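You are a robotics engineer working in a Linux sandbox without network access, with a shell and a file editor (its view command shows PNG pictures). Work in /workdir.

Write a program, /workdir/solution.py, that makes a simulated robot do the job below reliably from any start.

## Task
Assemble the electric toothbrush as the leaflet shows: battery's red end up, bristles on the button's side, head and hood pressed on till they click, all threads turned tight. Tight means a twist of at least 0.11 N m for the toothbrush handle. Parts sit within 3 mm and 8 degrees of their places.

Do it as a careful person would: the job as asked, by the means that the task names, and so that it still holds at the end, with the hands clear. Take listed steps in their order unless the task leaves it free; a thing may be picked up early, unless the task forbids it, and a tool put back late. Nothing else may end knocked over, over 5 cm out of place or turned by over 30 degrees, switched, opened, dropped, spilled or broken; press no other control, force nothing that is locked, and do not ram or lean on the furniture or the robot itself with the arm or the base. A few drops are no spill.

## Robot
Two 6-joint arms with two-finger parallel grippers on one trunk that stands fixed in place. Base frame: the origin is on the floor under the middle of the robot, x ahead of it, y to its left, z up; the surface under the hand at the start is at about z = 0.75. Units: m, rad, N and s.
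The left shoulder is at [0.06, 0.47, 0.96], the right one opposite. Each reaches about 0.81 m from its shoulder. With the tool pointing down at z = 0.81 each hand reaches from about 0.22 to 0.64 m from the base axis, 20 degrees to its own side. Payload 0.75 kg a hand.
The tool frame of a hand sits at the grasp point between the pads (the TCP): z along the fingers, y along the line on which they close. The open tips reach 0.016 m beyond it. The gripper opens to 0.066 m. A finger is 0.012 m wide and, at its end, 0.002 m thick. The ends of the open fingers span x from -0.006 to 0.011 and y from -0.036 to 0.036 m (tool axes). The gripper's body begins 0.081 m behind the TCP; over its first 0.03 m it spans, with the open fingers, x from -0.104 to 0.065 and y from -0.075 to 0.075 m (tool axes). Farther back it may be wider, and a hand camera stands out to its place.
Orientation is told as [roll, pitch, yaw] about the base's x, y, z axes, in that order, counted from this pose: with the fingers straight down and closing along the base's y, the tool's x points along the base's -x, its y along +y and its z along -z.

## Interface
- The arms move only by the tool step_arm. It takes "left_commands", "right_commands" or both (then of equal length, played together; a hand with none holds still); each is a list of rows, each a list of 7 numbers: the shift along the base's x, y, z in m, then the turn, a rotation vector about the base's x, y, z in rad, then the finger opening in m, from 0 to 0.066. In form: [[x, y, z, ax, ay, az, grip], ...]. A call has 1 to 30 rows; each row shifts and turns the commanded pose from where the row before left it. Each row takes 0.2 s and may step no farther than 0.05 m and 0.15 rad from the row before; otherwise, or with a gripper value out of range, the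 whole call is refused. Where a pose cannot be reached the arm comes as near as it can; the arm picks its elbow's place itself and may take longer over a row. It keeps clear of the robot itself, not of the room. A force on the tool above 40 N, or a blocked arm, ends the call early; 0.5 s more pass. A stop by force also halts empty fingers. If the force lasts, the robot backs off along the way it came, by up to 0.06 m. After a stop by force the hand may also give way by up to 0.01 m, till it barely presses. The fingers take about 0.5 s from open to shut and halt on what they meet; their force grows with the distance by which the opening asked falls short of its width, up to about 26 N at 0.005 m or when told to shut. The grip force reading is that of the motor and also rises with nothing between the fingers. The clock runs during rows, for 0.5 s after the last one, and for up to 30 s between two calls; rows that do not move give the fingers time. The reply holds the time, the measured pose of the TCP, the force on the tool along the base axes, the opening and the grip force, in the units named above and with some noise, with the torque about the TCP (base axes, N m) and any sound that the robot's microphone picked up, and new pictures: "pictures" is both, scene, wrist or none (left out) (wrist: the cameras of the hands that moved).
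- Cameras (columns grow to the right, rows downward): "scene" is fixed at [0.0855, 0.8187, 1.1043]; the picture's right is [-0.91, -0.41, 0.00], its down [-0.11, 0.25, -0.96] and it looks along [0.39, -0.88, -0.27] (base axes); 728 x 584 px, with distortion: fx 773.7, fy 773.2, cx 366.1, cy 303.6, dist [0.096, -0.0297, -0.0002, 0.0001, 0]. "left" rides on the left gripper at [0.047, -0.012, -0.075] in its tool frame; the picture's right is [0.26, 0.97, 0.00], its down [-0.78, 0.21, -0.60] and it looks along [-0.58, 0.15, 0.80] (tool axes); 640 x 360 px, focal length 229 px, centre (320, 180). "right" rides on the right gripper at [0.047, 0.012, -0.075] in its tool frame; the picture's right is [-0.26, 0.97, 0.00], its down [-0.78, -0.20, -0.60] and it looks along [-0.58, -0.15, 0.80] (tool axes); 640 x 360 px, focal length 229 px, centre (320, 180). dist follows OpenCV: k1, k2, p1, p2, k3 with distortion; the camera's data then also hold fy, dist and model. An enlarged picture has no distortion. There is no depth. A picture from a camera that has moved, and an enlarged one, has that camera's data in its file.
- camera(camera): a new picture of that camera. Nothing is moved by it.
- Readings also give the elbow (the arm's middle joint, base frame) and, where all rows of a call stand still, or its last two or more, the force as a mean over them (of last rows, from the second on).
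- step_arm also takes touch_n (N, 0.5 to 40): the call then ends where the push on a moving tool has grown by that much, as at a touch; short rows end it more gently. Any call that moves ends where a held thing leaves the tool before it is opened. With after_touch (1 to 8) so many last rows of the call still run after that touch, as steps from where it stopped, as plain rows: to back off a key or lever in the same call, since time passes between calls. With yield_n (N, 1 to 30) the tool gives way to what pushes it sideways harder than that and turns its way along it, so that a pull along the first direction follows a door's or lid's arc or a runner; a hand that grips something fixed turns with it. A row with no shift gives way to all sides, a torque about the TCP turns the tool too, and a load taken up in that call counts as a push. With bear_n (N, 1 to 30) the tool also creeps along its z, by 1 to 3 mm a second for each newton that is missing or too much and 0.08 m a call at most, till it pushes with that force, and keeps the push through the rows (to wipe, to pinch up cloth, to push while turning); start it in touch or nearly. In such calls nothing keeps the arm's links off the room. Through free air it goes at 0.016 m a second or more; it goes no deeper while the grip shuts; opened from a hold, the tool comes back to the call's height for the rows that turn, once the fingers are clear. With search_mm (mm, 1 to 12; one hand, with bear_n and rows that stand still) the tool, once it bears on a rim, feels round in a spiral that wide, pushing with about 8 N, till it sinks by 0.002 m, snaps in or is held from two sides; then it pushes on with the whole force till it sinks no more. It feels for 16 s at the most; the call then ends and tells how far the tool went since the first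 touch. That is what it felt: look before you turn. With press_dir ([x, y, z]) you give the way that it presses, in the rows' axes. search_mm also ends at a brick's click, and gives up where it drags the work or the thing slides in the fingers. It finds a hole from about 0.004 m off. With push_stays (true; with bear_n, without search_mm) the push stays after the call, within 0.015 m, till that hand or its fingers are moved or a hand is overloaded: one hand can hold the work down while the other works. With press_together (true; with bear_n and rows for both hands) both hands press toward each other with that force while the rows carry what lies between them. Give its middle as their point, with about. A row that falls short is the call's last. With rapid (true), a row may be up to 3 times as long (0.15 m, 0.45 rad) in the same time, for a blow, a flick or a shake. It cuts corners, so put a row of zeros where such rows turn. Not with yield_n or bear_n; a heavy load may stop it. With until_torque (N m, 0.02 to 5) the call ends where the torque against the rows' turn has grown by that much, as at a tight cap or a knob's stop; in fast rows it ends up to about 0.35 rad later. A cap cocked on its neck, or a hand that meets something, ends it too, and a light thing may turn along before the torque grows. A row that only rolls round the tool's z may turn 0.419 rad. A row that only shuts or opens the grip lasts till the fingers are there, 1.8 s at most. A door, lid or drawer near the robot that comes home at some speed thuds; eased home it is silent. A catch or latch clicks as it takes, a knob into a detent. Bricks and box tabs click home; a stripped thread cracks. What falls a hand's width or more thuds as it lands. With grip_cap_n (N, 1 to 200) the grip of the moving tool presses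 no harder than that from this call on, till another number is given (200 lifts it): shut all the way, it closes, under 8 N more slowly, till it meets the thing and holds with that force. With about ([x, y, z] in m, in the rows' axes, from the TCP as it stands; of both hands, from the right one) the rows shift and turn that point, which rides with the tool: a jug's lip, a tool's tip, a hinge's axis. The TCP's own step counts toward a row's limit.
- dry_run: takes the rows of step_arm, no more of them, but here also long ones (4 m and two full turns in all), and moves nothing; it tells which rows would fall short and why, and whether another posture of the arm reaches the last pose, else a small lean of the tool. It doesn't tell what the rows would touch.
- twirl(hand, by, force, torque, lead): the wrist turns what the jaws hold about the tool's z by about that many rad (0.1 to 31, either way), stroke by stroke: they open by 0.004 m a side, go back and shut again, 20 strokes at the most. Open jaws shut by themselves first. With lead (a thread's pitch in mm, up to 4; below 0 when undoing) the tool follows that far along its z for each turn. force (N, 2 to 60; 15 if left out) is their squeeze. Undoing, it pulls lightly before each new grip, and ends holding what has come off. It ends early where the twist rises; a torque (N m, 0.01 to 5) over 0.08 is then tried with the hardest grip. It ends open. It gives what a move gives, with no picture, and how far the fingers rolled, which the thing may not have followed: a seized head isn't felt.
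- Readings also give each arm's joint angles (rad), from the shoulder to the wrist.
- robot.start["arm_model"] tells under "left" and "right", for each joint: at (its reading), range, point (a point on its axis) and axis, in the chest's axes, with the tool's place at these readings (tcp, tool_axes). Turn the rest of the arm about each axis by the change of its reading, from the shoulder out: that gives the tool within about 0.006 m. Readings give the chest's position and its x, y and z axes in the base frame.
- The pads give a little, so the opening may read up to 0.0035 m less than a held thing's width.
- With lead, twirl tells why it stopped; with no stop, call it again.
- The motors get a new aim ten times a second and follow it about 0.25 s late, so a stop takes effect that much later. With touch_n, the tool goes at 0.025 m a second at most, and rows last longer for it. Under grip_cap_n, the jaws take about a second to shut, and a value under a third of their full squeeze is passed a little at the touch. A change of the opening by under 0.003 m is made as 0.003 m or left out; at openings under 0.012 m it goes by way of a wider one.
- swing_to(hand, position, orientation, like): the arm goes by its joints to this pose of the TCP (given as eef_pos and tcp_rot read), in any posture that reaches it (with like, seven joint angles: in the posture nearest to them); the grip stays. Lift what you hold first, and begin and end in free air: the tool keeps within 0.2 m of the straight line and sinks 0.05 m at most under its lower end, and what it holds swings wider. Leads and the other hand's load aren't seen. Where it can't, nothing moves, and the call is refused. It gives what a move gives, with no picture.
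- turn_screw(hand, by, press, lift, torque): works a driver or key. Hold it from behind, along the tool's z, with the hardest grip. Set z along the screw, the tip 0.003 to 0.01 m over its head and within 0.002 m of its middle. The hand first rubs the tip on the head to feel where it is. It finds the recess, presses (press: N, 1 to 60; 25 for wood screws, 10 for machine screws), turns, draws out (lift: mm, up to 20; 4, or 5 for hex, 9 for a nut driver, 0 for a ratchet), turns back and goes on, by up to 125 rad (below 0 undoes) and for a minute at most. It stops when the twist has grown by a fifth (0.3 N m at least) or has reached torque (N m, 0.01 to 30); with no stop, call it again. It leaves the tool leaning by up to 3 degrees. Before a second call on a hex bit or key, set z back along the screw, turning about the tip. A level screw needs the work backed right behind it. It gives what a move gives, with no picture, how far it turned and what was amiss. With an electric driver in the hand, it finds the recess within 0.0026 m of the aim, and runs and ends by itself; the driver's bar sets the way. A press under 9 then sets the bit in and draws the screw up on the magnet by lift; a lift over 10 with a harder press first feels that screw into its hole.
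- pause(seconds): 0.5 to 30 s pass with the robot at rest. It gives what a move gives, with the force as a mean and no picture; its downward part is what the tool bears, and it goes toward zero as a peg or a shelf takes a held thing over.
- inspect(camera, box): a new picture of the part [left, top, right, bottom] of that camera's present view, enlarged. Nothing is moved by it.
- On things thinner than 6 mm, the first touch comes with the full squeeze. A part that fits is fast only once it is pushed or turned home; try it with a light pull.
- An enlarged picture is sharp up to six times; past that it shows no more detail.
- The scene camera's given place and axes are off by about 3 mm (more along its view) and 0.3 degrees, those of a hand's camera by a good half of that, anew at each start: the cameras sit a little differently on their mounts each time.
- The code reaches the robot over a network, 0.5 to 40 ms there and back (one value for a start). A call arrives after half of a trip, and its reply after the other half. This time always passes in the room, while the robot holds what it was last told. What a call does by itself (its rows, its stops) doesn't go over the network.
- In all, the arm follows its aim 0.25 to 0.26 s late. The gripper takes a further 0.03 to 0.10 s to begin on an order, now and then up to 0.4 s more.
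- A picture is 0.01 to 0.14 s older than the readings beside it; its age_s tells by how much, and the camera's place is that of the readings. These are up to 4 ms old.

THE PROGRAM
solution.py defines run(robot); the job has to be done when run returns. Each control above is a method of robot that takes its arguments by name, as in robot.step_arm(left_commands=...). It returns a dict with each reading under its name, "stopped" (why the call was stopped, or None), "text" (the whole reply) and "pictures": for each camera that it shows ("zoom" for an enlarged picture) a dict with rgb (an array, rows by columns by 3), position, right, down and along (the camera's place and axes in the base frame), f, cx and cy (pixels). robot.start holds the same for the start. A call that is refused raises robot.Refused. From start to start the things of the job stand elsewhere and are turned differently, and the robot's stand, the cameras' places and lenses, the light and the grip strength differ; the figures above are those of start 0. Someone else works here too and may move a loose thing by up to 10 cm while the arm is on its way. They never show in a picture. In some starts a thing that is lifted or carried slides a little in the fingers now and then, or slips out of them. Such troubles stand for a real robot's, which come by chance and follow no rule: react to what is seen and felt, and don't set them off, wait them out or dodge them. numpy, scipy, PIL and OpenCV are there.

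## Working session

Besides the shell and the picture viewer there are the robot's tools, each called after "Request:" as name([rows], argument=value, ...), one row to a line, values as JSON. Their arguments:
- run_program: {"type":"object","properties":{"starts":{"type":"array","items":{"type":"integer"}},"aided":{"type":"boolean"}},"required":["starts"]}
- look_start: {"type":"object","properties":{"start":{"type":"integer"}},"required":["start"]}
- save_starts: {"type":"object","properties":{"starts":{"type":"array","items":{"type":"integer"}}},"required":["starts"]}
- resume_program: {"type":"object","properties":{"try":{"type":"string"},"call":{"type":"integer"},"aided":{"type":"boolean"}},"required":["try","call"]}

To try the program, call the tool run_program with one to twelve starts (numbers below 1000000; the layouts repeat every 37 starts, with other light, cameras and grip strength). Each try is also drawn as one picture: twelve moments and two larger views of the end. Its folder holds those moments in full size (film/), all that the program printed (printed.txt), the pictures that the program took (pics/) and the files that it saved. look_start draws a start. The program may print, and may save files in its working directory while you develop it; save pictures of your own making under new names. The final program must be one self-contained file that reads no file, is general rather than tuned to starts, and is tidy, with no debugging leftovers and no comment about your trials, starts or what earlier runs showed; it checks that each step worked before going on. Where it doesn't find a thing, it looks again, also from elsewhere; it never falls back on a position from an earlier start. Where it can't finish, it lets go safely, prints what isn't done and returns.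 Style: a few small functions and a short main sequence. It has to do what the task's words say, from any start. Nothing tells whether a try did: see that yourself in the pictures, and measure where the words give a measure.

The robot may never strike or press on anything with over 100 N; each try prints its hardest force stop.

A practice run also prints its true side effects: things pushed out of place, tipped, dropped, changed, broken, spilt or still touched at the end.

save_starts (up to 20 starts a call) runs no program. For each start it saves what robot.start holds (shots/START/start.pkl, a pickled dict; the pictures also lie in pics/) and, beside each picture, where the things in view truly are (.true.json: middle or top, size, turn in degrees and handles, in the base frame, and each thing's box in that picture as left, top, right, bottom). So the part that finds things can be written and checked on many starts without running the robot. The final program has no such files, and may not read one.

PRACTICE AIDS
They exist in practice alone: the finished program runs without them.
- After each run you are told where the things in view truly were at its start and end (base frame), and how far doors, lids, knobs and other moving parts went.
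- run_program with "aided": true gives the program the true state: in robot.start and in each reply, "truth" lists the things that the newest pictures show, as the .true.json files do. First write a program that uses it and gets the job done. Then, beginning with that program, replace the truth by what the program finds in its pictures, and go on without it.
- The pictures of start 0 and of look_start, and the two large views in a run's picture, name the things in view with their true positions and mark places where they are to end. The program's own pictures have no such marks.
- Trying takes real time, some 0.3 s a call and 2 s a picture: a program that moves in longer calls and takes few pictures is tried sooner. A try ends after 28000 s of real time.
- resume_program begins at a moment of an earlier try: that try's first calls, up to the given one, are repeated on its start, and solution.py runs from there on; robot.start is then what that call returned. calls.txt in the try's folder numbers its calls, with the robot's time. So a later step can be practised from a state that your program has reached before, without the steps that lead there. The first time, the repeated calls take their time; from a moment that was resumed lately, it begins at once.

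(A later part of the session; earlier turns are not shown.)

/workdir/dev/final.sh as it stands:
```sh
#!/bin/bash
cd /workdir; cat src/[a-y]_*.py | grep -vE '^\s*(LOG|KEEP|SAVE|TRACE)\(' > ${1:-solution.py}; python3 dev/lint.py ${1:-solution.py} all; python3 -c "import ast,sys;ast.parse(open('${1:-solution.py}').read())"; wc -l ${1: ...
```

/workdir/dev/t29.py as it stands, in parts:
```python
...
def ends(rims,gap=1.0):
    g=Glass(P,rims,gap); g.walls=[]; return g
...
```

```bash
cd /workdir; cat src/k_handling.py
```

```text
# --------------------------------------------------------- taking and putting

def grip_point(arm):
    """Where the held part's axis passes between the pads, in the tool's frame."""
    return spot(arm.hold, (PAD - spot(arm.hold)) @ arm.hold[:3, 2])


def look_at(bench, arm, name):
    """See where a thing stands to this hand; a fainter sight will do where all has just been searched anew."""
    needed = FAINT if bench.mishaps else FAIR
    support, view = sight(bench, arm, name, needed)
    if support <= needed:
        raise Mishap(f"the {name} is not where it was")
    arm.trust(view)
    return view


def grips_it(arm, name):
    return 0.6 * PARTS[name].thickness < arm.gap / MM < PARTS[name].thickness + 3.5


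def hangs(arm):
    """Tells whether the toothbrush has slid down in the fingers to its collar, neck or shaft; if so, notes how far."""
    slid = arm.load == "foot" and arm.hold[2, 3] > 90 * MM and MM < arm.gap < 21.5 * MM
    if slid:
        arm.hold[2, 3] = np.interp(arm.gap / MM, (3, 10, 19.5), (136, 126, 118)) * MM
    return slid


def shut_on(arm, name):
    arm.fingers(0)
    LOG('gap', name, gap=arm.gap * 1e3, force=arm.reply[arm.side + '_grasp_force'])
    if not grips_it(arm, name):
        raise Mishap(f"the fingers missed the {name}")


def pick(bench, arm, name, hold):
    """Grip a part so that it has this pose in the tool's frame."""
    T = bench.at[name] @ inv(hold)
    q = postures(arm, T)[0]
    arm.fingers(opening(name, snug=bench.clearance(arm, q, opening(name), [name]) < 0))
    bench.travel(arm, arm.reach(T @ lift(-STAND_OFF / MM), np.sign(q[4])))
    look_at(bench, arm, name)
    T, arm.hold = bench.at[name] @ inv(hold), hold
    arm.approach(T, grip_point(arm), T[:3, 2], 2.2 * MM)
    LOG('grasp', name, miss=arm.miss(T, grip_point(arm)) * 1e3, turn=offset(T, arm.T, T[:3, 3])[3:] / DEG)
    shut_on(arm, name)
    take_over(bench, arm, name)


def take_over(bench, arm, name):
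    """Count a thing as held, midway between the fingers."""
    H = inv(arm.T) @ bench.at.pop(name)
    arm.hold = pose(spot(H) * (1, 0, 1), arc(H[:3, 2], H[:3, 2] * (1, 0, 1)) @ H[:3, :3])
    arm.load = name


def rise(arm, by):
    arm.glide(moved(arm.T, Z * by), pace=4 * MM)


def held(bench, arm, slide):
    """A guess for the part in the hand, which may have slid by some millimetres."""
    T = arm.T @ arm.hold
    side = unit(across(arm.T[:3, 1], T[:3, 2]))
    axes = np.stack([np.cross(side, T[:3, 2]), side, T[:3, 2]], 1)
    return Guess(T, place(arm.T, grip_point(arm)), (slide, 0.7, slide, 1, 1.5 * slide, 2), bench.shapes[arm.load], axes)


def check_load(bench, arm):
    """See how the part lies in the fingers."""
    near, far = held(bench, arm, 3 if hangs(arm) else 1.5), held(bench, arm, 5)
    view = bench.picture(arm, envelope(near.shape, near.T))
    if "foot" in bench.at:
        near.shape = far.shape = screened(near, resting(bench, "foot", bench.at["foot"], 1, 1))
    support, body = max((hunt([view], near, 2000, 4, 8) + 0.04, near), (hunt([view], far, 5000, 5, 8), far),
                        key=lambda fit: fit[0])
    LOG('load', arm.load, view, [body], support, change=offset(body.T, body.expected, body.about) * np.repeat([1e3, 1 / DEG], 3))
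    if support > 0.3:
        arm.hold = inv(arm.T) @ body.T


def tool_for(arm, T):
    """The tool's pose, near its present one, that has the held part at T; round parts may be spun."""
    now = arm.T @ arm.hold
    if arm.load != "head":
        T = pose(spot(T), arc(now[:3, 2], T[:3, 2]) @ now[:3, :3])
    return T @ inv(arm.hold)


def carry(bench, arm, parts, height):
    """Bring the held part to a height over the easiest of these poses."""
    tools = parts @ inv(arm.hold)
    cost = effort(bench, arm, arm.load, tools, height)
    if np.isinf(cost.min()):
        raise Mishap(f"the {arm.load} cannot be put in its place as it is held")
    T = tools[cost.argmin()]
    bench.travel(arm, arm.reach(moved(T, Z * height), np.sign(postures(arm, T)[0][4])))
    return parts[cost.argmin()]


def let_go(arm, spare):
    """Open the fingers and draw the hand back along them."""
    arm.steer(arm.relaxed())
    arm.load = None
    arm.fingers(arm.gap + spare * MM)
    arm.glide(arm.T @ lift(-STAND_OFF / MM), pace=4 * MM)


def put_down(bench, arm, T):
    """Set the held part on the desk at T, spun as suits the arm."""
    name = arm.load
    T = carry(bench, arm, spun(T, SPINS), 40 * MM)
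    check_load(bench, arm)
    view = take_bearings(bench, arm)
    if view:
        arm.trust(view)
    goal, point = T @ inv(arm.hold), grip_point(arm)
    arm.approach(moved(goal, Z * 5 * MM), point, -Z, 4 * MM)
    arm.advance(moved(goal, -Z * 3 * MM), point, -Z, 2 * MM, give=4 * MM)
    LOG('down', name, miss=arm.miss(goal, point) * 1e3)
    bench.at[name] = T
    let_go(arm, 14)
    look_at(bench, arm, name)


def unload(bench, arm):
    """Set the held part down wherever that is easy."""
    for upright in (True, False):
        for _, T in zip(range(15), resting_places(bench, arm.load, upright)):
            if effort(bench, arm, arm.load, spun(T, SPINS) @ inv(arm.hold), 40 * MM).min() < 4:
                return put_down(bench, arm, T)
    raise Mishap(f"there is no place to put the {arm.load} down")


def move(bench, name, T, arm, hold):
    LOG('move', name, to=spot(T) * 1e3, axis=T[:3, 2], tilt=np.arctan2(-hold[0, 2], -hold[2, 2]) / DEG, left=arm.mirror < 0)
    pick(bench, arm, name, hold)
    rise(arm, 40 * MM)
    put_down(bench, arm, T)


def direct_grip(bench, name):
    """The best way to take a part to the toothbrush at once, and the efforts at both ends."""
    take, put = efforts(bench, name, bench.at[name]), efforts(bench, name, *destination(bench, name))
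    return choose_grip(bench, name, take, put), take, put


def hindrances(bench, name, others):
    """For each of the other parts that is near, about what this one would cost without it."""
    axis = place(bench.at[name], core(bench.shapes[name]))
    for other in sorted(others):
        apart = distance(bench.group([other]).solids, axis).min()
        T = bench.at.pop(other)
        (cost, _, _), take, _ = direct_grip(bench, name)
        bench.at[other] = T
        yield min(cost + 0.5, take.min() + 7 + 20 * apart, 12 + 20 * apart if apart < 0.08 else np.inf), other


def improve(bench, name, cost, put, others):
    """Move a part that is hard to get, or another that hinders it. Gives the one moved, if any was worth it."""
    detour, *way_round = choose_stopover(bench, name, put)
    for promise, other in sorted([(detour + 2 * (name == "head"), name), *hindrances(bench, name, others)]):
        if promise < cost - 1.5:
            first, *how = (detour, *way_round) if other == name else choose_stopover(bench, other, shun=name)
            if np.isfinite(first):
                move(bench, other, *how)
                return other


def plan_grip(bench, name):
    """The arm and the hold that take a part to the toothbrush; things are moved first where there is no good one."""
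    if name not in bench.at:
        raise Mishap(f"the {name} is not to be found")
    changes = []
    while True:
        (cost, arm, hold), _, put = direct_grip(bench, name)
        LOG('grip', name, cost=min(cost, 99), tilt=np.arctan2(-hold[0, 2], -hold[2, 2]) / DEG, left=arm.mirror < 0, take=min(_.min(), 99))
        if cost < 4.5 or len(changes) == 3 or None in changes:
            break
        changes.append(improve(bench, name, cost, put, set(bench.at) & set(HOMES) - {name, *changes}))
    if np.isinf(cost):
        raise Mishap(f"the {name} cannot be brought to the toothbrush")
    return arm, hold
```

```bash
cd /workdir; dev/final.sh; awk 'length>120{print FILENAME": "FNR": "length}' solution.py; grep -nE 'LOG|KEEP|SAVE|TRACE|open\(|pickle|import |truth' solution.py; grep -n '#' solution.py; python3 -m pyflakes solution.py 2>&1 | head
```

```text
unused globals {'run', 'GLASS', 'WOOD', 'ORANGE'}
unused local hides {'eye'}
unused attrs set()
long []
2357 solution.py
1:import contextlib
2:import functools
3:import itertools
4:from collections import namedtuple
6:import cv2
7:import numpy as np
8:from scipy.spatial.transform import Rotation
25:# ---------------------------------------------------------------- geometry
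127:# ----------------------------------------------- shapes (given in millimetres)
128:# Each gives its outline as seen from an eye, tells what it hides, and lists its
129:# solids: pose, half sizes, and the radius by which they are rounded about z.
276:# ------------------------------------------------------------------- vision
524:# --------------------------------------------------------------- kinematics
578:# --------------------------------------------------------------------- arms
585:# How far off may be: the arm's mounting, the joints' zeros, their give under the hand's weight, and the tool.
588:# Balls (x, y, z, radius) in the tool's frame; a finger's y counts from its pad.
636:    # What the readings mean
714:    # Moving
858:# ------------------------------------------------- the bench and ways over it
1049:    # Pictures
1087:# ----------------------------------------------------------- finding things
1092:# Where a thing has which tone: a point (mm), how far out from it toward the eye, and the tone.
1242:# ------------------------------------------------------------ getting to know
1362:# ------------------------------------------------------ keeping track of parts
1512:# ------------------------------------------------- choosing grips and places
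1514:# In millimetres: where along a part it may be held, and its thickness there; how high above the desk it sits on the
1515:# toothbrush, and the heights at which it halts on its way down. Last, the most that it is pressed with (N).
1681:# --------------------------------------------------------- taking and putting
1861:# ----------------------------------------------------- building the toothbrush
2262:# ------------------------------------------------------------------- the job
python3.13: No module named pyflakes
```

Request:
run_program(starts=[2001,2008,2015,2022,2029,2036])

```text
start 2001: the program ran to its end; ended at 1358 s after 904 calls; force stops 0; side effects: none; picture: runs/066_start2001/film.png
truly, at the start (base frame, m): toothbrush foot middle [0.426, 0.099, 0.768], turned -104.0 degrees; toothbrush battery middle [0.436, 0.271, 0.783], turned 30.0 degrees; colour ring middle [0.402, 0.02, 0.77], turned -89.0 degrees; toothbrush handle middle [0.475, 0.217, 0.763], turned -101.0 degrees; brush head middle [0.403, -0.04, 0.79], turned -89.0 degrees; toothbrush hood middle [0.417, -0.167, 0.762], turned 175.0 degrees; brush head board middle [0.403, -0.04, 0.762], turned -89.0 degrees; battery board middle [0.388, 0.245, 0.767], turned -108.0 degrees; toothbrush leaflet middle [0.614, 0.075, 0.883], turned -90.0 degrees; crumpled tissue middle [0.672, 0.419, 0.757], its own corners [[0.605, 0.432, 0.76], [0.658, 0.355, 0.758], [0.738, 0.399, 0.756], [0.703, 0.486, 0.755]], 74% lying open; right desk drawer middle [0.44, 0.097, 0.649], slid to 0.0 (shut 0.0, open 0.35)
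truly, at the end (base frame, m): toothbrush foot middle [0.425, 0.106, 0.768], turned 163.0 degrees; colour ring middle [0.425, 0.106, 0.861], turned -73.0 degrees; toothbrush handle middle [0.425, 0.106, 0.828], turned -129.0 degrees; brush head middle [0.425, 0.107, 0.897], turned -126.0 degrees; toothbrush hood middle [0.425, 0.106, 0.892], turned -125.0 degrees; battery board middle [0.388, 0.245, 0.767], turned -108.0 degrees
truly, parts that move: right desk drawer slides from 0 (shut) to 350 (open) mm: 0 at the start, 0 to 0 on the way, 0 at the end; laptop lid turns from 0 (shut) to 135 (open) degrees: -0 at the start, -0 to -0 on the way, -0 at the end; left desk drawer slides from 0 (shut) to 350 (open) mm: 0 at the start, 0 to 0 on the way, 0 at the end; hand soap pump slides from 0 (shut) to 13 (open) mm: -0 at the start, -0 to -0 on the way, -0 at the end; book cover turns from 0 (shut) to 188 (open) degrees: -0 at the start, -0 to -0 on the way, -0 at the end
Mishap: the leaflet, a board or the foot is not to be seen
Mishap: the leaflet, a board or the foot is not to be seen
Mishap: the hood is not to be found
Mishap: the hood is not to be found
Mishap: the hood or the toothbrush is not where it was
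The toothbrush is assembled.

start 2008: the program ran to its end; ended at 1275 s after 970 calls; force stops 0; side effects: none; picture: runs/066_start2008/film.png
truly, at the start (base frame, m): toothbrush foot middle [0.475, -0.017, 0.768], turned -73.0 degrees; toothbrush battery middle [0.471, 0.138, 0.783], turned -104.0 degrees; colour ring middle [0.452, -0.143, 0.77], turned -81.0 degrees; toothbrush handle middle [0.396, -0.01, 0.763], turned -114.0 degrees; brush head middle [0.461, -0.202, 0.79], turned -81.0 degrees; toothbrush hood middle [0.428, -0.247, 0.77], turned 127.0 degrees; battery board middle [0.431, 0.162, 0.767], turned -82.0 degrees; toothbrush leaflet middle [0.633, -0.05, 0.883], turned -90.0 degrees; brush head board middle [0.462, -0.202, 0.762], turned -81.0 degrees; right desk drawer middle [0.49, -0.003, 0.649], slid to 0.0 (shut 0.0, open 0.35)
truly, at the end (base frame, m): toothbrush foot middle [0.364, -0.083, 0.768], turned -54.0 degrees; colour ring middle [0.364, -0.083, 0.861], turned 73.0 degrees; toothbrush handle middle [0.364, -0.083, 0.828], turned -31.0 degrees; brush head middle [0.364, -0.084, 0.897], turned -31.0 degrees; toothbrush hood middle [0.364, -0.083, 0.892], turned -18.0 degrees; brush head board middle [0.462, -0.203, 0.762], turned -80.0 degrees; battery board middle [0.431, 0.162, 0.767], turned -82.0 degrees
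truly, parts that move: right desk drawer slides from 0 (shut) to 350 (open) mm: 0 at the start, 0 to 0 on the way, 0 at the end; hand soap pump slides from 0 (shut) to 13 (open) mm: -0 at the start, -0 to -0 on the way, -0 at the end
Mishap: the hood is not on the toothbrush
Mishap: the hood is not where it was
The toothbrush is assembled.

start 2015: the program ran to its end; ended at 1115 s after 800 calls; force stops 0; side effects: none; picture: runs/066_start2015/film.png
truly, at the start (base frame, m): toothbrush foot middle [0.316, -0.012, 0.768], turned -75.0 degrees; toothbrush battery middle [0.274, 0.223, 0.783], turned -94.0 degrees; colour ring middle [0.333, -0.103, 0.77], turned -83.0 degrees; toothbrush handle middle [0.36, 0.116, 0.763], turned 123.0 degrees; brush head middle [0.339, -0.163, 0.79], turned -83.0 degrees; toothbrush hood middle [0.263, -0.278, 0.762], turned -45.0 degrees; toothbrush leaflet middle [0.515, -0.01, 0.883], turned -90.0 degrees; battery board middle [0.291, 0.15, 0.767], turned -108.0 degrees; brush head board middle [0.34, -0.163, 0.762], turned -83.0 degrees; crumpled tissue middle [0.572, 0.319, 0.757], its own corners [[0.505, 0.332, 0.76], [0.558, 0.255, 0.758], [0.638, 0.299, 0.756], [0.603, 0.386, 0.755]], 74% lying open; hand soap bottle middle [0.684, -0.193, 0.828], turned -132.0 degrees; leather pouch middle [0.703, 0.098, 0.789]
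truly, at the end (base frame, m): toothbrush foot middle [0.313, -0.011, 0.768], turned 78.0 degrees; colour ring middle [0.313, -0.012, 0.861], turned -157.0 degrees; toothbrush handle middle [0.313, -0.011, 0.828], turned -28.0 degrees; brush head middle [0.313, -0.012, 0.897], turned -28.0 degrees; toothbrush hood middle [0.313, -0.011, 0.892], turned 88.0 degrees; brush head board middle [0.339, -0.163, 0.762], turned -83.0 degrees; battery board middle [0.29, 0.15, 0.767], turned -108.0 degrees
truly, parts that move: laptop lid turns from 0 (shut) to 135 (open) degrees: -0 at the start, -0 to -0 on the way, -0 at the end; hand soap pump slides from 0 (shut) to 13 (open) mm: -0 at the start, -0 to -0 on the way, -0 at the end
Mishap: the left arm stopped: stopped in row 2 (left hand): the held thing left the tool; the commanded pose is now the measured one
Mishap: the fingers missed the hood
Mishap: the right arm stopped: stopped in row 11 (right hand): the held thing left the tool; the commanded pose is now the measured one
The toothbrush is assembled.

start 2022: the program ran to its end; ended at 886 s after 702 calls; force stops 0; side effects: none; picture: runs/066_start2022/film.png
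truly, at the start (base frame, m): toothbrush foot middle [0.363, 0.049, 0.768], turned -67.0 degrees; toothbrush battery middle [0.349, 0.152, 0.783], turned 82.0 degrees; colour ring middle [0.355, -0.095, 0.77], turned -98.0 degrees; toothbrush handle middle [0.416, 0.212, 0.763], turned 171.0 degrees; brush head middle [0.345, -0.154, 0.79], turned -98.0 degrees; toothbrush hood middle [0.367, -0.059, 0.77], turned 112.0 degrees; toothbrush leaflet middle [0.558, 0.016, 0.883], turned -91.0 degrees; battery board middle [0.333, 0.218, 0.767], turned -78.0 degrees; brush head board middle [0.346, -0.155, 0.762], turned -98.0 degrees
truly, at the end (base frame, m): toothbrush foot middle [0.368, 0.046, 0.768], turned 147.0 degrees; colour ring middle [0.368, 0.046, 0.861], turned -70.0 degrees; toothbrush handle middle [0.368, 0.046, 0.828], turned -37.0 degrees; brush head middle [0.368, 0.046, 0.897], turned -37.0 degrees; toothbrush hood middle [0.368, 0.046, 0.892], turned -172.0 degrees; battery board middle [0.333, 0.218, 0.767], turned -78.0 degrees; brush head board middle [0.347, -0.154, 0.762], turned -98.0 degrees
truly, parts that move: hand soap pump slides from 0 (shut) to 13 (open) mm: -0 at the start, -0 to -0 on the way, -0 at the end; right desk drawer slides from 0 (shut) to 350 (open) mm: 0 at the start, 0 to 0 on the way, 0 at the end
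Mishap: the left arm stopped: stopped in row 9 (left hand): the held thing left the tool; the commanded pose is now the measured one
The toothbrush is assembled.

start 2029: the program ran to its end; ended at 723 s after 627 calls; force stops 0; side effects: none; picture: runs/066_start2029/film.png
truly, at the start (base frame, m): toothbrush foot middle [0.408, 0.124, 0.768], turned -106.0 degrees; toothbrush battery middle [0.414, 0.228, 0.775], turned -7.0 degrees; colour ring middle [0.326, 0.0, 0.77], turned -73.0 degrees; toothbrush handle middle [0.359, 0.277, 0.771], turned 52.0 degrees; brush head middle [0.343, -0.057, 0.79], turned -73.0 degrees; toothbrush hood middle [0.393, -0.1, 0.77], turned 151.0 degrees; brush head board middle [0.343, -0.057, 0.762], turned -73.0 degrees; toothbrush leaflet middle [0.565, 0.14, 0.883], turned -90.0 degrees; battery board middle [0.356, 0.276, 0.767], turned -87.0 degrees; hand soap pump middle [0.726, -0.036, 0.937], slid to -0.0 (shut 0.0, open 0.013); hand soap bottle collar middle [0.734, -0.043, 0.836], turned -132.0 degrees
truly, at the end (base frame, m): toothbrush foot middle [0.409, 0.13, 0.768], turned 8.0 degrees; colour ring middle [0.409, 0.131, 0.861], turned -82.0 degrees; toothbrush handle middle [0.409, 0.13, 0.828], turned -119.0 degrees; brush head middle [0.409, 0.131, 0.897], turned -119.0 degrees; toothbrush hood middle [0.409, 0.13, 0.892], turned -82.0 degrees; battery board middle [0.358, 0.275, 0.767], turned -86.0 degrees; toothbrush leaflet middle [0.565, 0.14, 0.883], turned -90.0 degrees
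truly, parts that move: hand soap pump slides from 0 (shut) to 13 (open) mm: -0 at the start, -0 to -0 on the way, -0 at the end; laptop lid turns from 0 (shut) to 135 (open) degrees: -0 at the start, -0 to -0 on the way, -0 at the end; right desk drawer slides from 0 (shut) to 350 (open) mm: 0 at the start, 0 to 0 on the way, 0 at the end
The toothbrush is assembled.

start 2036: the program ran to its end; ended at 770 s after 642 calls; force stops 0; side effects: none; picture: runs/066_start2036/film.png
truly, at the start (base frame, m): toothbrush foot middle [0.377, 0.065, 0.768], turned -92.0 degrees; toothbrush battery middle [0.394, 0.348, 0.757], turned 178.0 degrees; colour ring middle [0.322, -0.068, 0.77], turned -72.0 degrees; toothbrush handle middle [0.421, 0.268, 0.769], turned -79.0 degrees; brush head middle [0.34, -0.125, 0.79], turned -72.0 degrees; toothbrush hood middle [0.378, -0.111, 0.77], turned 88.0 degrees; brush head board middle [0.34, -0.125, 0.762], turned -72.0 degrees; battery board middle [0.37, 0.25, 0.767], turned -90.0 degrees; toothbrush leaflet middle [0.565, 0.09, 0.883], turned -90.0 degrees; hand soap pump middle [0.726, -0.086, 0.937], slid to -0.0 (shut 0.0, open 0.013); hand soap bottle collar middle [0.734, -0.093, 0.836], turned -132.0 degrees
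truly, at the end (base frame, m): toothbrush foot middle [0.38, 0.068, 0.768], turned 144.0 degrees; colour ring middle [0.381, 0.068, 0.861], turned -14.0 degrees; toothbrush handle middle [0.38, 0.068, 0.828], turned -14.0 degrees; brush head middle [0.38, 0.067, 0.897], turned -14.0 degrees; toothbrush hood middle [0.38, 0.068, 0.892], turned -76.0 degrees; battery board middle [0.37, 0.25, 0.767], turned -90.0 degrees; brush head board middle [0.341, -0.124, 0.762], turned -72.0 degrees
truly, parts that move: hand soap pump slides from 0 (shut) to 13 (open) mm: -0 at the start, -0 to -0 on the way, -0 at the end; right desk drawer slides from 0 (shut) to 350 (open) mm: 0 at the start, 0 to 0 on the way, 0 at the end; book cover turns from 0 (shut) to 188 (open) degrees: -0 at the start, -0 to -0 on the way, -0 at the end
The toothbrush is assembled.
```

```bash
cd /workdir; ls runs/066_start2001 runs/066_start2001/film; for s in 2001 2008 2015 2022 2029 2036; do echo == $s; cat runs/066_start$s/printed.txt; done; cp solution.py tmp/solution_066.py
```

```text
runs/066_start2001:
calls.txt
film
film.png
pics
printed.txt
solution.py

runs/066_start2001/film:
00_0s.png
01_40s.png
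02_76s.png
03_126s.png
04_226s.png
05_310s.png
06_506s.png
07_666s.png
08_824s.png
09_1012s.png
10_1131s.png
11_1358s.png
== 2001
Mishap: the leaflet, a board or the foot is not to be seen
Mishap: the leaflet, a board or the foot is not to be seen
Mishap: the hood is not to be found
Mishap: the hood is not to be found
Mishap: the hood or the toothbrush is not where it was
The toothbrush is assembled.
== 2008
Mishap: the hood is not on the toothbrush
Mishap: the hood is not where it was
The toothbrush is assembled.
== 2015
Mishap: the left arm stopped: stopped in row 2 (left hand): the held thing left the tool; the commanded pose is now the measured one
Mishap: the fingers missed the hood
Mishap: the right arm stopped: stopped in row 11 (right hand): the held thing left the tool; the commanded pose is now the measured one
The toothbrush is assembled.
== 2022
Mishap: the left arm stopped: stopped in row 9 (left hand): the held thing left the tool; the commanded pose is now the measured one
The toothbrush is assembled.
== 2029
The toothbrush is assembled.
== 2036
The toothbrush is assembled.
```

View /workdir/runs/066_start2001/film.png

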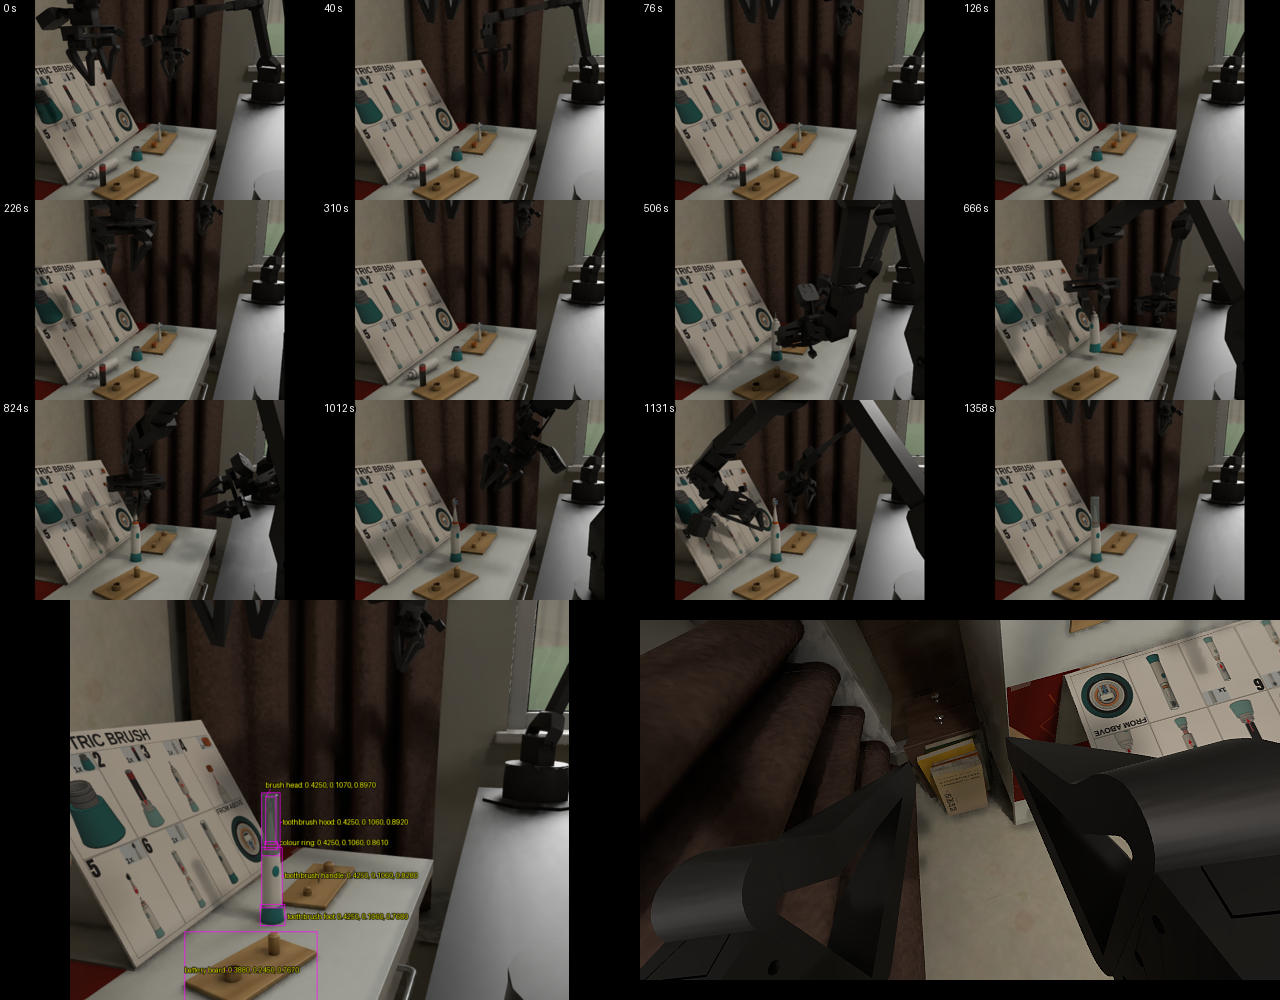

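View /workdir/runs/066_start2008/film.png

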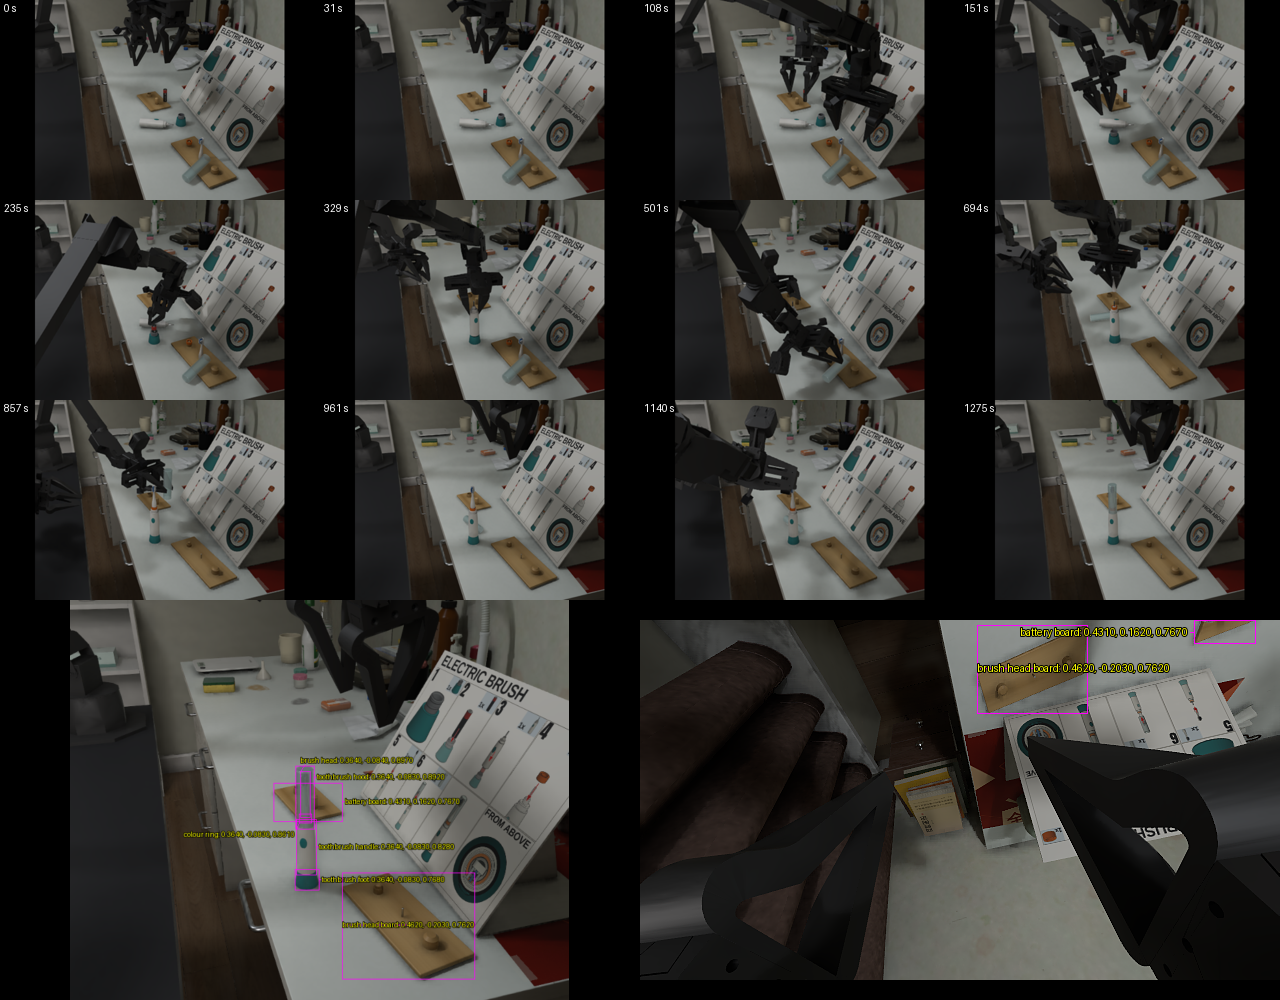

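Request:
run_program(starts=[2043,2050,2057,2064,2071])

```text
start 2043: the program ran to its end; ended at 1174 s after 923 calls; force stops 0; side effects: none; picture: runs/067_start2043/film.png
truly, at the start (base frame, m): toothbrush foot middle [0.389, 0.067, 0.768], turned -78.0 degrees; toothbrush battery middle [0.399, 0.116, 0.757], turned -114.0 degrees; colour ring middle [0.341, -0.047, 0.77], turned -75.0 degrees; toothbrush handle middle [0.258, 0.177, 0.763], turned -127.0 degrees; brush head middle [0.355, -0.105, 0.79], turned -75.0 degrees; toothbrush hood middle [0.371, -0.163, 0.8], turned -75.0 degrees; battery board middle [0.372, 0.26, 0.767], turned -97.0 degrees; toothbrush leaflet middle [0.552, 0.051, 0.883], turned -88.0 degrees; brush head board middle [0.356, -0.105, 0.762], turned -75.0 degrees; right desk drawer middle [0.39, 0.097, 0.649], slid to 0.0 (shut 0.0, open 0.35)
truly, at the end (base frame, m): toothbrush foot middle [0.366, 0.057, 0.768], turned 96.0 degrees; colour ring middle [0.366, 0.057, 0.861], turned -20.0 degrees; toothbrush handle middle [0.366, 0.057, 0.828], turned -16.0 degrees; brush head middle [0.366, 0.057, 0.897], turned -13.0 degrees; toothbrush hood middle [0.366, 0.057, 0.892], turned -163.0 degrees; battery board middle [0.372, 0.26, 0.767], turned -97.0 degrees
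truly, parts that move: right desk drawer slides from 0 (shut) to 350 (open) mm: 0 at the start, 0 to 0 on the way, 0 at the end; hand soap pump slides from 0 (shut) to 13 (open) mm: -0 at the start, -0 to -0 on the way, -0 at the end
Mishap: the battery or the toothbrush is not where it was
Mishap: the handle is gripped amiss
Mishap: the foot cannot be put in its place as it is held
The toothbrush is assembled.

start 2050: the program ran to its end; ended at 770 s after 684 calls; force stops 0; side effects: none; picture: runs/067_start2050/film.png
truly, at the start (base frame, m): toothbrush foot middle [0.435, 0.048, 0.768], turned -86.0 degrees; toothbrush battery middle [0.467, 0.122, 0.775], turned 140.0 degrees; colour ring middle [0.431, -0.054, 0.77], turned -84.0 degrees; toothbrush handle middle [0.286, 0.186, 0.763], turned -161.0 degrees; brush head middle [0.437, -0.114, 0.79], turned -84.0 degrees; toothbrush hood middle [0.412, -0.151, 0.77], turned 16.0 degrees; brush head board middle [0.438, -0.114, 0.762], turned -84.0 degrees; battery board middle [0.431, 0.216, 0.767], turned -88.0 degrees; toothbrush leaflet middle [0.608, 0.07, 0.883], turned -91.0 degrees; hand soap pump middle [0.776, -0.136, 0.937], slid to -0.0 (shut 0.0, open 0.013); right desk drawer middle [0.44, 0.047, 0.649], slid to 0.0 (shut 0.0, open 0.35); hand soap bottle collar middle [0.784, -0.143, 0.836], turned -132.0 degrees
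truly, at the end (base frame, m): toothbrush foot middle [0.4, 0.049, 0.768], turned -82.0 degrees; colour ring middle [0.401, 0.05, 0.861], turned 94.0 degrees; toothbrush handle middle [0.4, 0.049, 0.828], turned -29.0 degrees; brush head middle [0.4, 0.049, 0.897], turned -30.0 degrees; toothbrush hood middle [0.4, 0.049, 0.892], turned -134.0 degrees; battery board middle [0.431, 0.216, 0.767], turned -88.0 degrees
truly, parts that move: hand soap pump slides from 0 (shut) to 13 (open) mm: -0 at the start, -0 to -0 on the way, -0 at the end; right desk drawer slides from 0 (shut) to 350 (open) mm: 0 at the start, 0 to 0 on the way, 0 at the end; laptop lid turns from 0 (shut) to 135 (open) degrees: -0 at the start, -0 to -0 on the way, -0 at the end; left desk drawer slides from 0 (shut) to 350 (open) mm: 0 at the start, 0 to 0 on the way, 0 at the end
The toothbrush is assembled.

start 2057: the program ran to its end; ended at 795 s after 643 calls; force stops 0; side effects: none; picture: runs/067_start2057/film.png
truly, at the start (base frame, m): toothbrush foot middle [0.492, 0.171, 0.768], turned -116.0 degrees; toothbrush battery middle [0.45, 0.31, 0.783], turned 53.0 degrees; colour ring middle [0.461, 0.076, 0.77], turned -88.0 degrees; toothbrush handle middle [0.458, 0.369, 0.771], turned 18.0 degrees; brush head middle [0.463, 0.016, 0.79], turned -88.0 degrees; toothbrush hood middle [0.57, -0.047, 0.762], turned -135.0 degrees; battery board middle [0.475, 0.307, 0.767], turned -88.0 degrees; toothbrush leaflet middle [0.655, 0.193, 0.883], turned -92.0 degrees; brush head board middle [0.463, 0.016, 0.762], turned -88.0 degrees; right desk drawer middle [0.49, 0.197, 0.649], slid to 0.0 (shut 0.0, open 0.35); crumpled tissue middle [0.722,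 0.519, 0.757], its own corners [[0.655, 0.532, 0.76], [0.708, 0.455, 0.758], [0.788, 0.499, 0.756], [0.753, 0.586, 0.755]], 74% lying open
truly, at the end (base frame, m): toothbrush foot middle [0.369, 0.122, 0.768], turned -41.0 degrees; colour ring middle [0.368, 0.122, 0.861], turned -174.0 degrees; toothbrush handle middle [0.369, 0.122, 0.828], turned -132.0 degrees; brush head middle [0.368, 0.122, 0.897], turned -133.0 degrees; toothbrush hood middle [0.369, 0.122, 0.892], turned -139.0 degrees; battery board middle [0.477, 0.303, 0.767], turned -87.0 degrees
truly, parts that move: right desk drawer slides from 0 (shut) to 350 (open) mm: 0 at the start, 0 to 0 on the way, 0 at the end; hand soap pump slides from 0 (shut) to 13 (open) mm: -0 at the start, -0 to -0 on the way, -0 at the end
The toothbrush is assembled.

start 2064: the program ran to its end; ended at 826 s after 719 calls; force stops 0; side effects: none; picture: runs/067_start2064/film.png
truly, at the start (base frame, m): toothbrush foot middle [0.447, 0.042, 0.768], turned -100.0 degrees; toothbrush battery middle [0.42, 0.19, 0.783], turned 38.0 degrees; colour ring middle [0.401, -0.091, 0.77], turned -93.0 degrees; toothbrush handle middle [0.414, 0.122, 0.771], turned 4.0 degrees; brush head middle [0.397, -0.151, 0.79], turned -93.0 degrees; toothbrush hood middle [0.394, -0.211, 0.8], turned -93.0 degrees; battery board middle [0.431, 0.186, 0.767], turned -91.0 degrees; brush head board middle [0.398, -0.151, 0.762], turned -93.0 degrees; toothbrush leaflet middle [0.602, 0.041, 0.883], turned -89.0 degrees; right desk drawer middle [0.44, 0.047, 0.649], slid to 0.0 (shut 0.0, open 0.35)
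truly, at the end (base frame, m): toothbrush foot middle [0.375, 0.031, 0.768], turned 104.0 degrees; colour ring middle [0.374, 0.031, 0.861], turned -2.0 degrees; toothbrush handle middle [0.375, 0.031, 0.828], turned -17.0 degrees; brush head middle [0.374, 0.03, 0.897], turned -16.0 degrees; toothbrush hood middle [0.375, 0.031, 0.892], turned -8.0 degrees; battery board middle [0.431, 0.186, 0.767], turned -91.0 degrees; brush head board middle [0.396, -0.152, 0.762], turned -93.0 degrees
truly, parts that move: right desk drawer slides from 0 (shut) to 350 (open) mm: 0 at the start, 0 to 0 on the way, 0 at the end; laptop lid turns from 0 (shut) to 135 (open) degrees: -0 at the start, -0 to -0 on the way, -0 at the end
The toothbrush is assembled.

start 2071: the program ran to its end; ended at 740 s after 623 calls; force stops 0; side effects: none; picture: runs/067_start2071/film.png
truly, at the start (base frame, m): toothbrush foot middle [0.382, 0.207, 0.768], turned -59.0 degrees; toothbrush battery middle [0.418, 0.375, 0.775], turned -130.0 degrees; colour ring middle [0.368, 0.102, 0.77], turned -92.0 degrees; toothbrush handle middle [0.416, 0.306, 0.763], turned 15.0 degrees; brush head middle [0.365, 0.042, 0.79], turned -92.0 degrees; toothbrush hood middle [0.396, 0.002, 0.77], turned -180.0 degrees; brush head board middle [0.366, 0.042, 0.762], turned -92.0 degrees; battery board middle [0.344, 0.327, 0.767], turned -82.0 degrees; toothbrush leaflet middle [0.561, 0.161, 0.883], turned -90.0 degrees; hand soap pump middle [0.726, 0.014, 0.937], slid to -0.0 (shut 0.0, open 0.013); hand soap bottle collar middle [0.734, 0.007, 0.836], turned -132.0 degrees; crumpled tissue middle [0.622, 0.519, 0.757], its own corners [[0.555, 0.532, 0.76], [0.608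, 0.455, 0.758], [0.688, 0.499, 0.756], [0.653, 0.586, 0.755]], 74% lying open; hand soap bottle middle [0.734, 0.007, 0.828], turned -132.0 degrees
truly, at the end (base frame, m): toothbrush foot middle [0.376, 0.212, 0.768], turned -52.0 degrees; colour ring middle [0.376, 0.212, 0.861], turned 80.0 degrees; toothbrush handle middle [0.376, 0.212, 0.828], turned -130.0 degrees; brush head middle [0.375, 0.212, 0.897], turned -129.0 degrees; toothbrush hood middle [0.376, 0.212, 0.892], turned 110.0 degrees; battery board middle [0.344, 0.327, 0.767], turned -82.0 degrees; toothbrush leaflet middle [0.561, 0.161, 0.883], turned -90.0 degrees
truly, parts that move: hand soap pump slides from 0 (shut) to 13 (open) mm: -0 at the start, -0 to -0 on the way, -0 at the end; right desk drawer slides from 0 (shut) to 350 (open) mm: 0 at the start, 0 to 0 on the way, 0 at the end
The toothbrush is assembled.
```

```bash
cd /workdir; cmp solution.py tmp/solution_066.py && echo same; python3 - <<'E'
from PIL import Image, ImageDraw
import glob
runs=sorted(glob.glob('runs/06[67]_start*'))
W=Image.new('RGB',(4*400,3*320))
for i,r in enumerate(runs):
    im=Image.open(r+'/film.png').convert('RGB').crop((70,600,570,1000)).resize((400,320))
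    ImageDraw.Draw(im).text((4,4),r[-4:],fill='yellow')
    W.paste(im,((i%4)*400,(i//4)*320))
W.save('tmp/ends.png')
E
head -c 1500 runs/067_start2043/calls.txt; echo; wc runs/067_start2043/calls.txt; ls runs/067_start2043/pics | wc -l
```

```text
same
1 0.1 s camera
2 5.5 s step_arm
3 6.8 s swing_to
4 8.1 s swing_to
5 8.1 s inspect
6 8.2 s camera
7 10.6 s swing_to
8 12.2 s swing_to
9 12.2 s camera
10 15.3 s swing_to
11 17.5 s swing_to
12 18.4 s swing_to
13 18.4 s camera
14 20.6 s swing_to
15 21.9 s swing_to
16 21.9 s camera
17 24.0 s swing_to
18 25.1 s swing_to
19 27.5 s swing_to
20 29.8 s swing_to
21 29.8 s camera
22 32.3 s swing_to
23 33.7 s swing_to
24 34.4 s step_arm
25 35.7 s swing_to
26 35.7 s inspect
27 35.9 s camera
28 38.4 s swing_to
29 39.9 s swing_to
30 39.9 s camera
31 43.0 s swing_to
32 45.3 s swing_to
33 45.3 s camera
34 48.7 s swing_to
35 50.9 s swing_to
36 50.9 s camera
37 53.5 s swing_to
38 54.9 s swing_to
39 56.4 s swing_to
40 56.4 s camera
41 58.7 s swing_to
42 60.1 s swing_to
43 60.1 s camera
44 91.6 s swing_to
45 91.6 s inspect
46 93.8 s swing_to
47 95.1 s swing_to
48 95.2 s inspect
49 95.5 s inspect
50 98.8 s swing_to
51 100.0 s swing_to
52 100.9 s swing_to
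53 100.9 s inspect
54 101.4 s inspect
55 104.5 s swing_to
56 104.5 s inspect
57 107.7 s swing_to
58 107.7 s inspect
59 121.6 s step_arm
60 123.3 s swing_to
61 123.3 s inspect
62 125.4 s step_arm
63 126.1 s step_arm
64 126.8 s step_arm
65 127.5 s step_arm
66 128.3 s step_arm
67 129.0 s step_arm
68 129.7 s step_arm
69 130.4 s step_arm
70 132.3 s step_arm
71 133.0 s step_arm
72 133.7 s step_arm
73 134.4 s step_arm
74 135.1 s step_arm
75 135.8 s step_arm
76 136.6 s step_arm
77 137.3 s step_arm
78 138.2 s step_arm
79 140.9 s step_arm
80 143.3 s swing_to
  920  3680 19122 runs/067_start2043/calls.txt
324
```

View /workdir/tmp/ends.png

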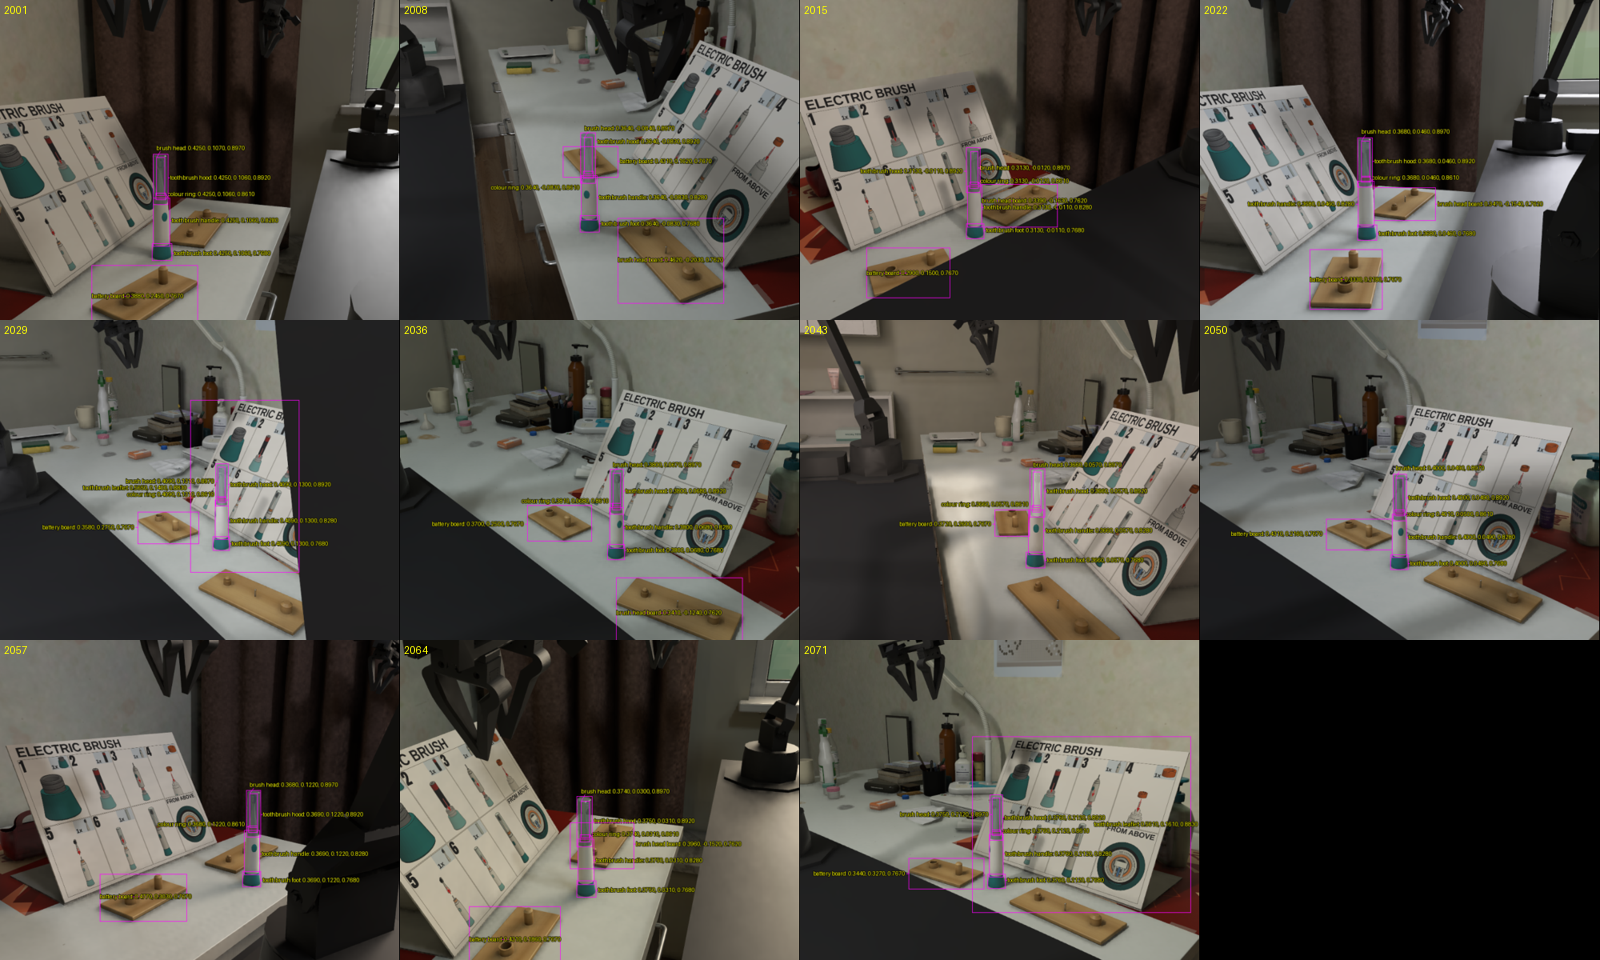

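View /workdir/runs/067_start2043/film.png

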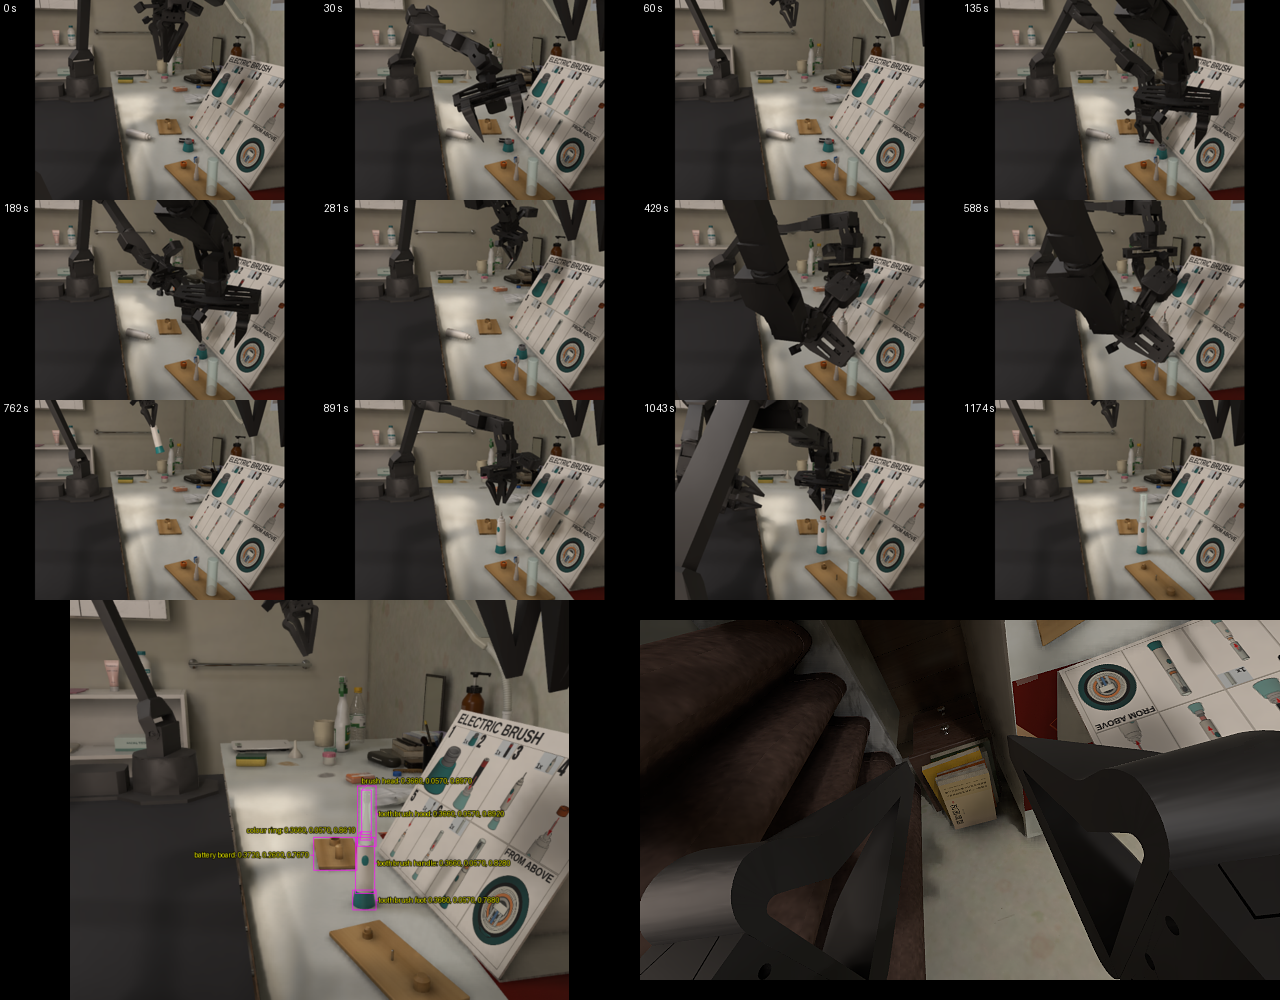

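```bash
cd /workdir; ls runs/066_start2008/pics | sed -n '1,8p;250,262p'; f=$(ls runs/066_start2008/pics/*zoom*.json | head -1); cat $f; echo; grep -n inspect runs/066_start2008/calls.txt | awk -F'[: ]' '$3>830 && $3<935' | tr '\n' ';'
```

```text
000_left.json
000_left.png
000_right.json
000_right.png
000_scene.json
000_scene.png
001_scene.json
001_scene.png
809_zoom.png
810_zoom.json
810_zoom.png
811_zoom.json
811_zoom.png
816_left.json
816_left.png
819_left.json
819_left.png
822_left.json
822_left.png
826_left.json
826_left.png
{"position": [0.51, 0.0809, 1.0479], "right": [-0.8497, -0.5267, 0.0247], "down": [-0.4949, 0.8126, 0.3078], "along": [-0.1822, 0.2494, -0.9512], "f": 565.4, "cx": 333.6, "cy": 229.3, "age_s": 0.081}
715:715 848.0 s inspect;716:716 848.1 s inspect;717:717 851.5 s inspect;718:718 851.5 s inspect;733:733 863.9 s inspect;734:734 864.0 s inspect;747:747 876.8 s inspect;748:748 876.9 s inspect;754:754 888.8 s inspect;755:755 888.9 s inspect;756:756 892.7 s inspect;757:757 892.7 s inspect;758:758 895.2 s inspect;759:759 895.3 s inspect;
```

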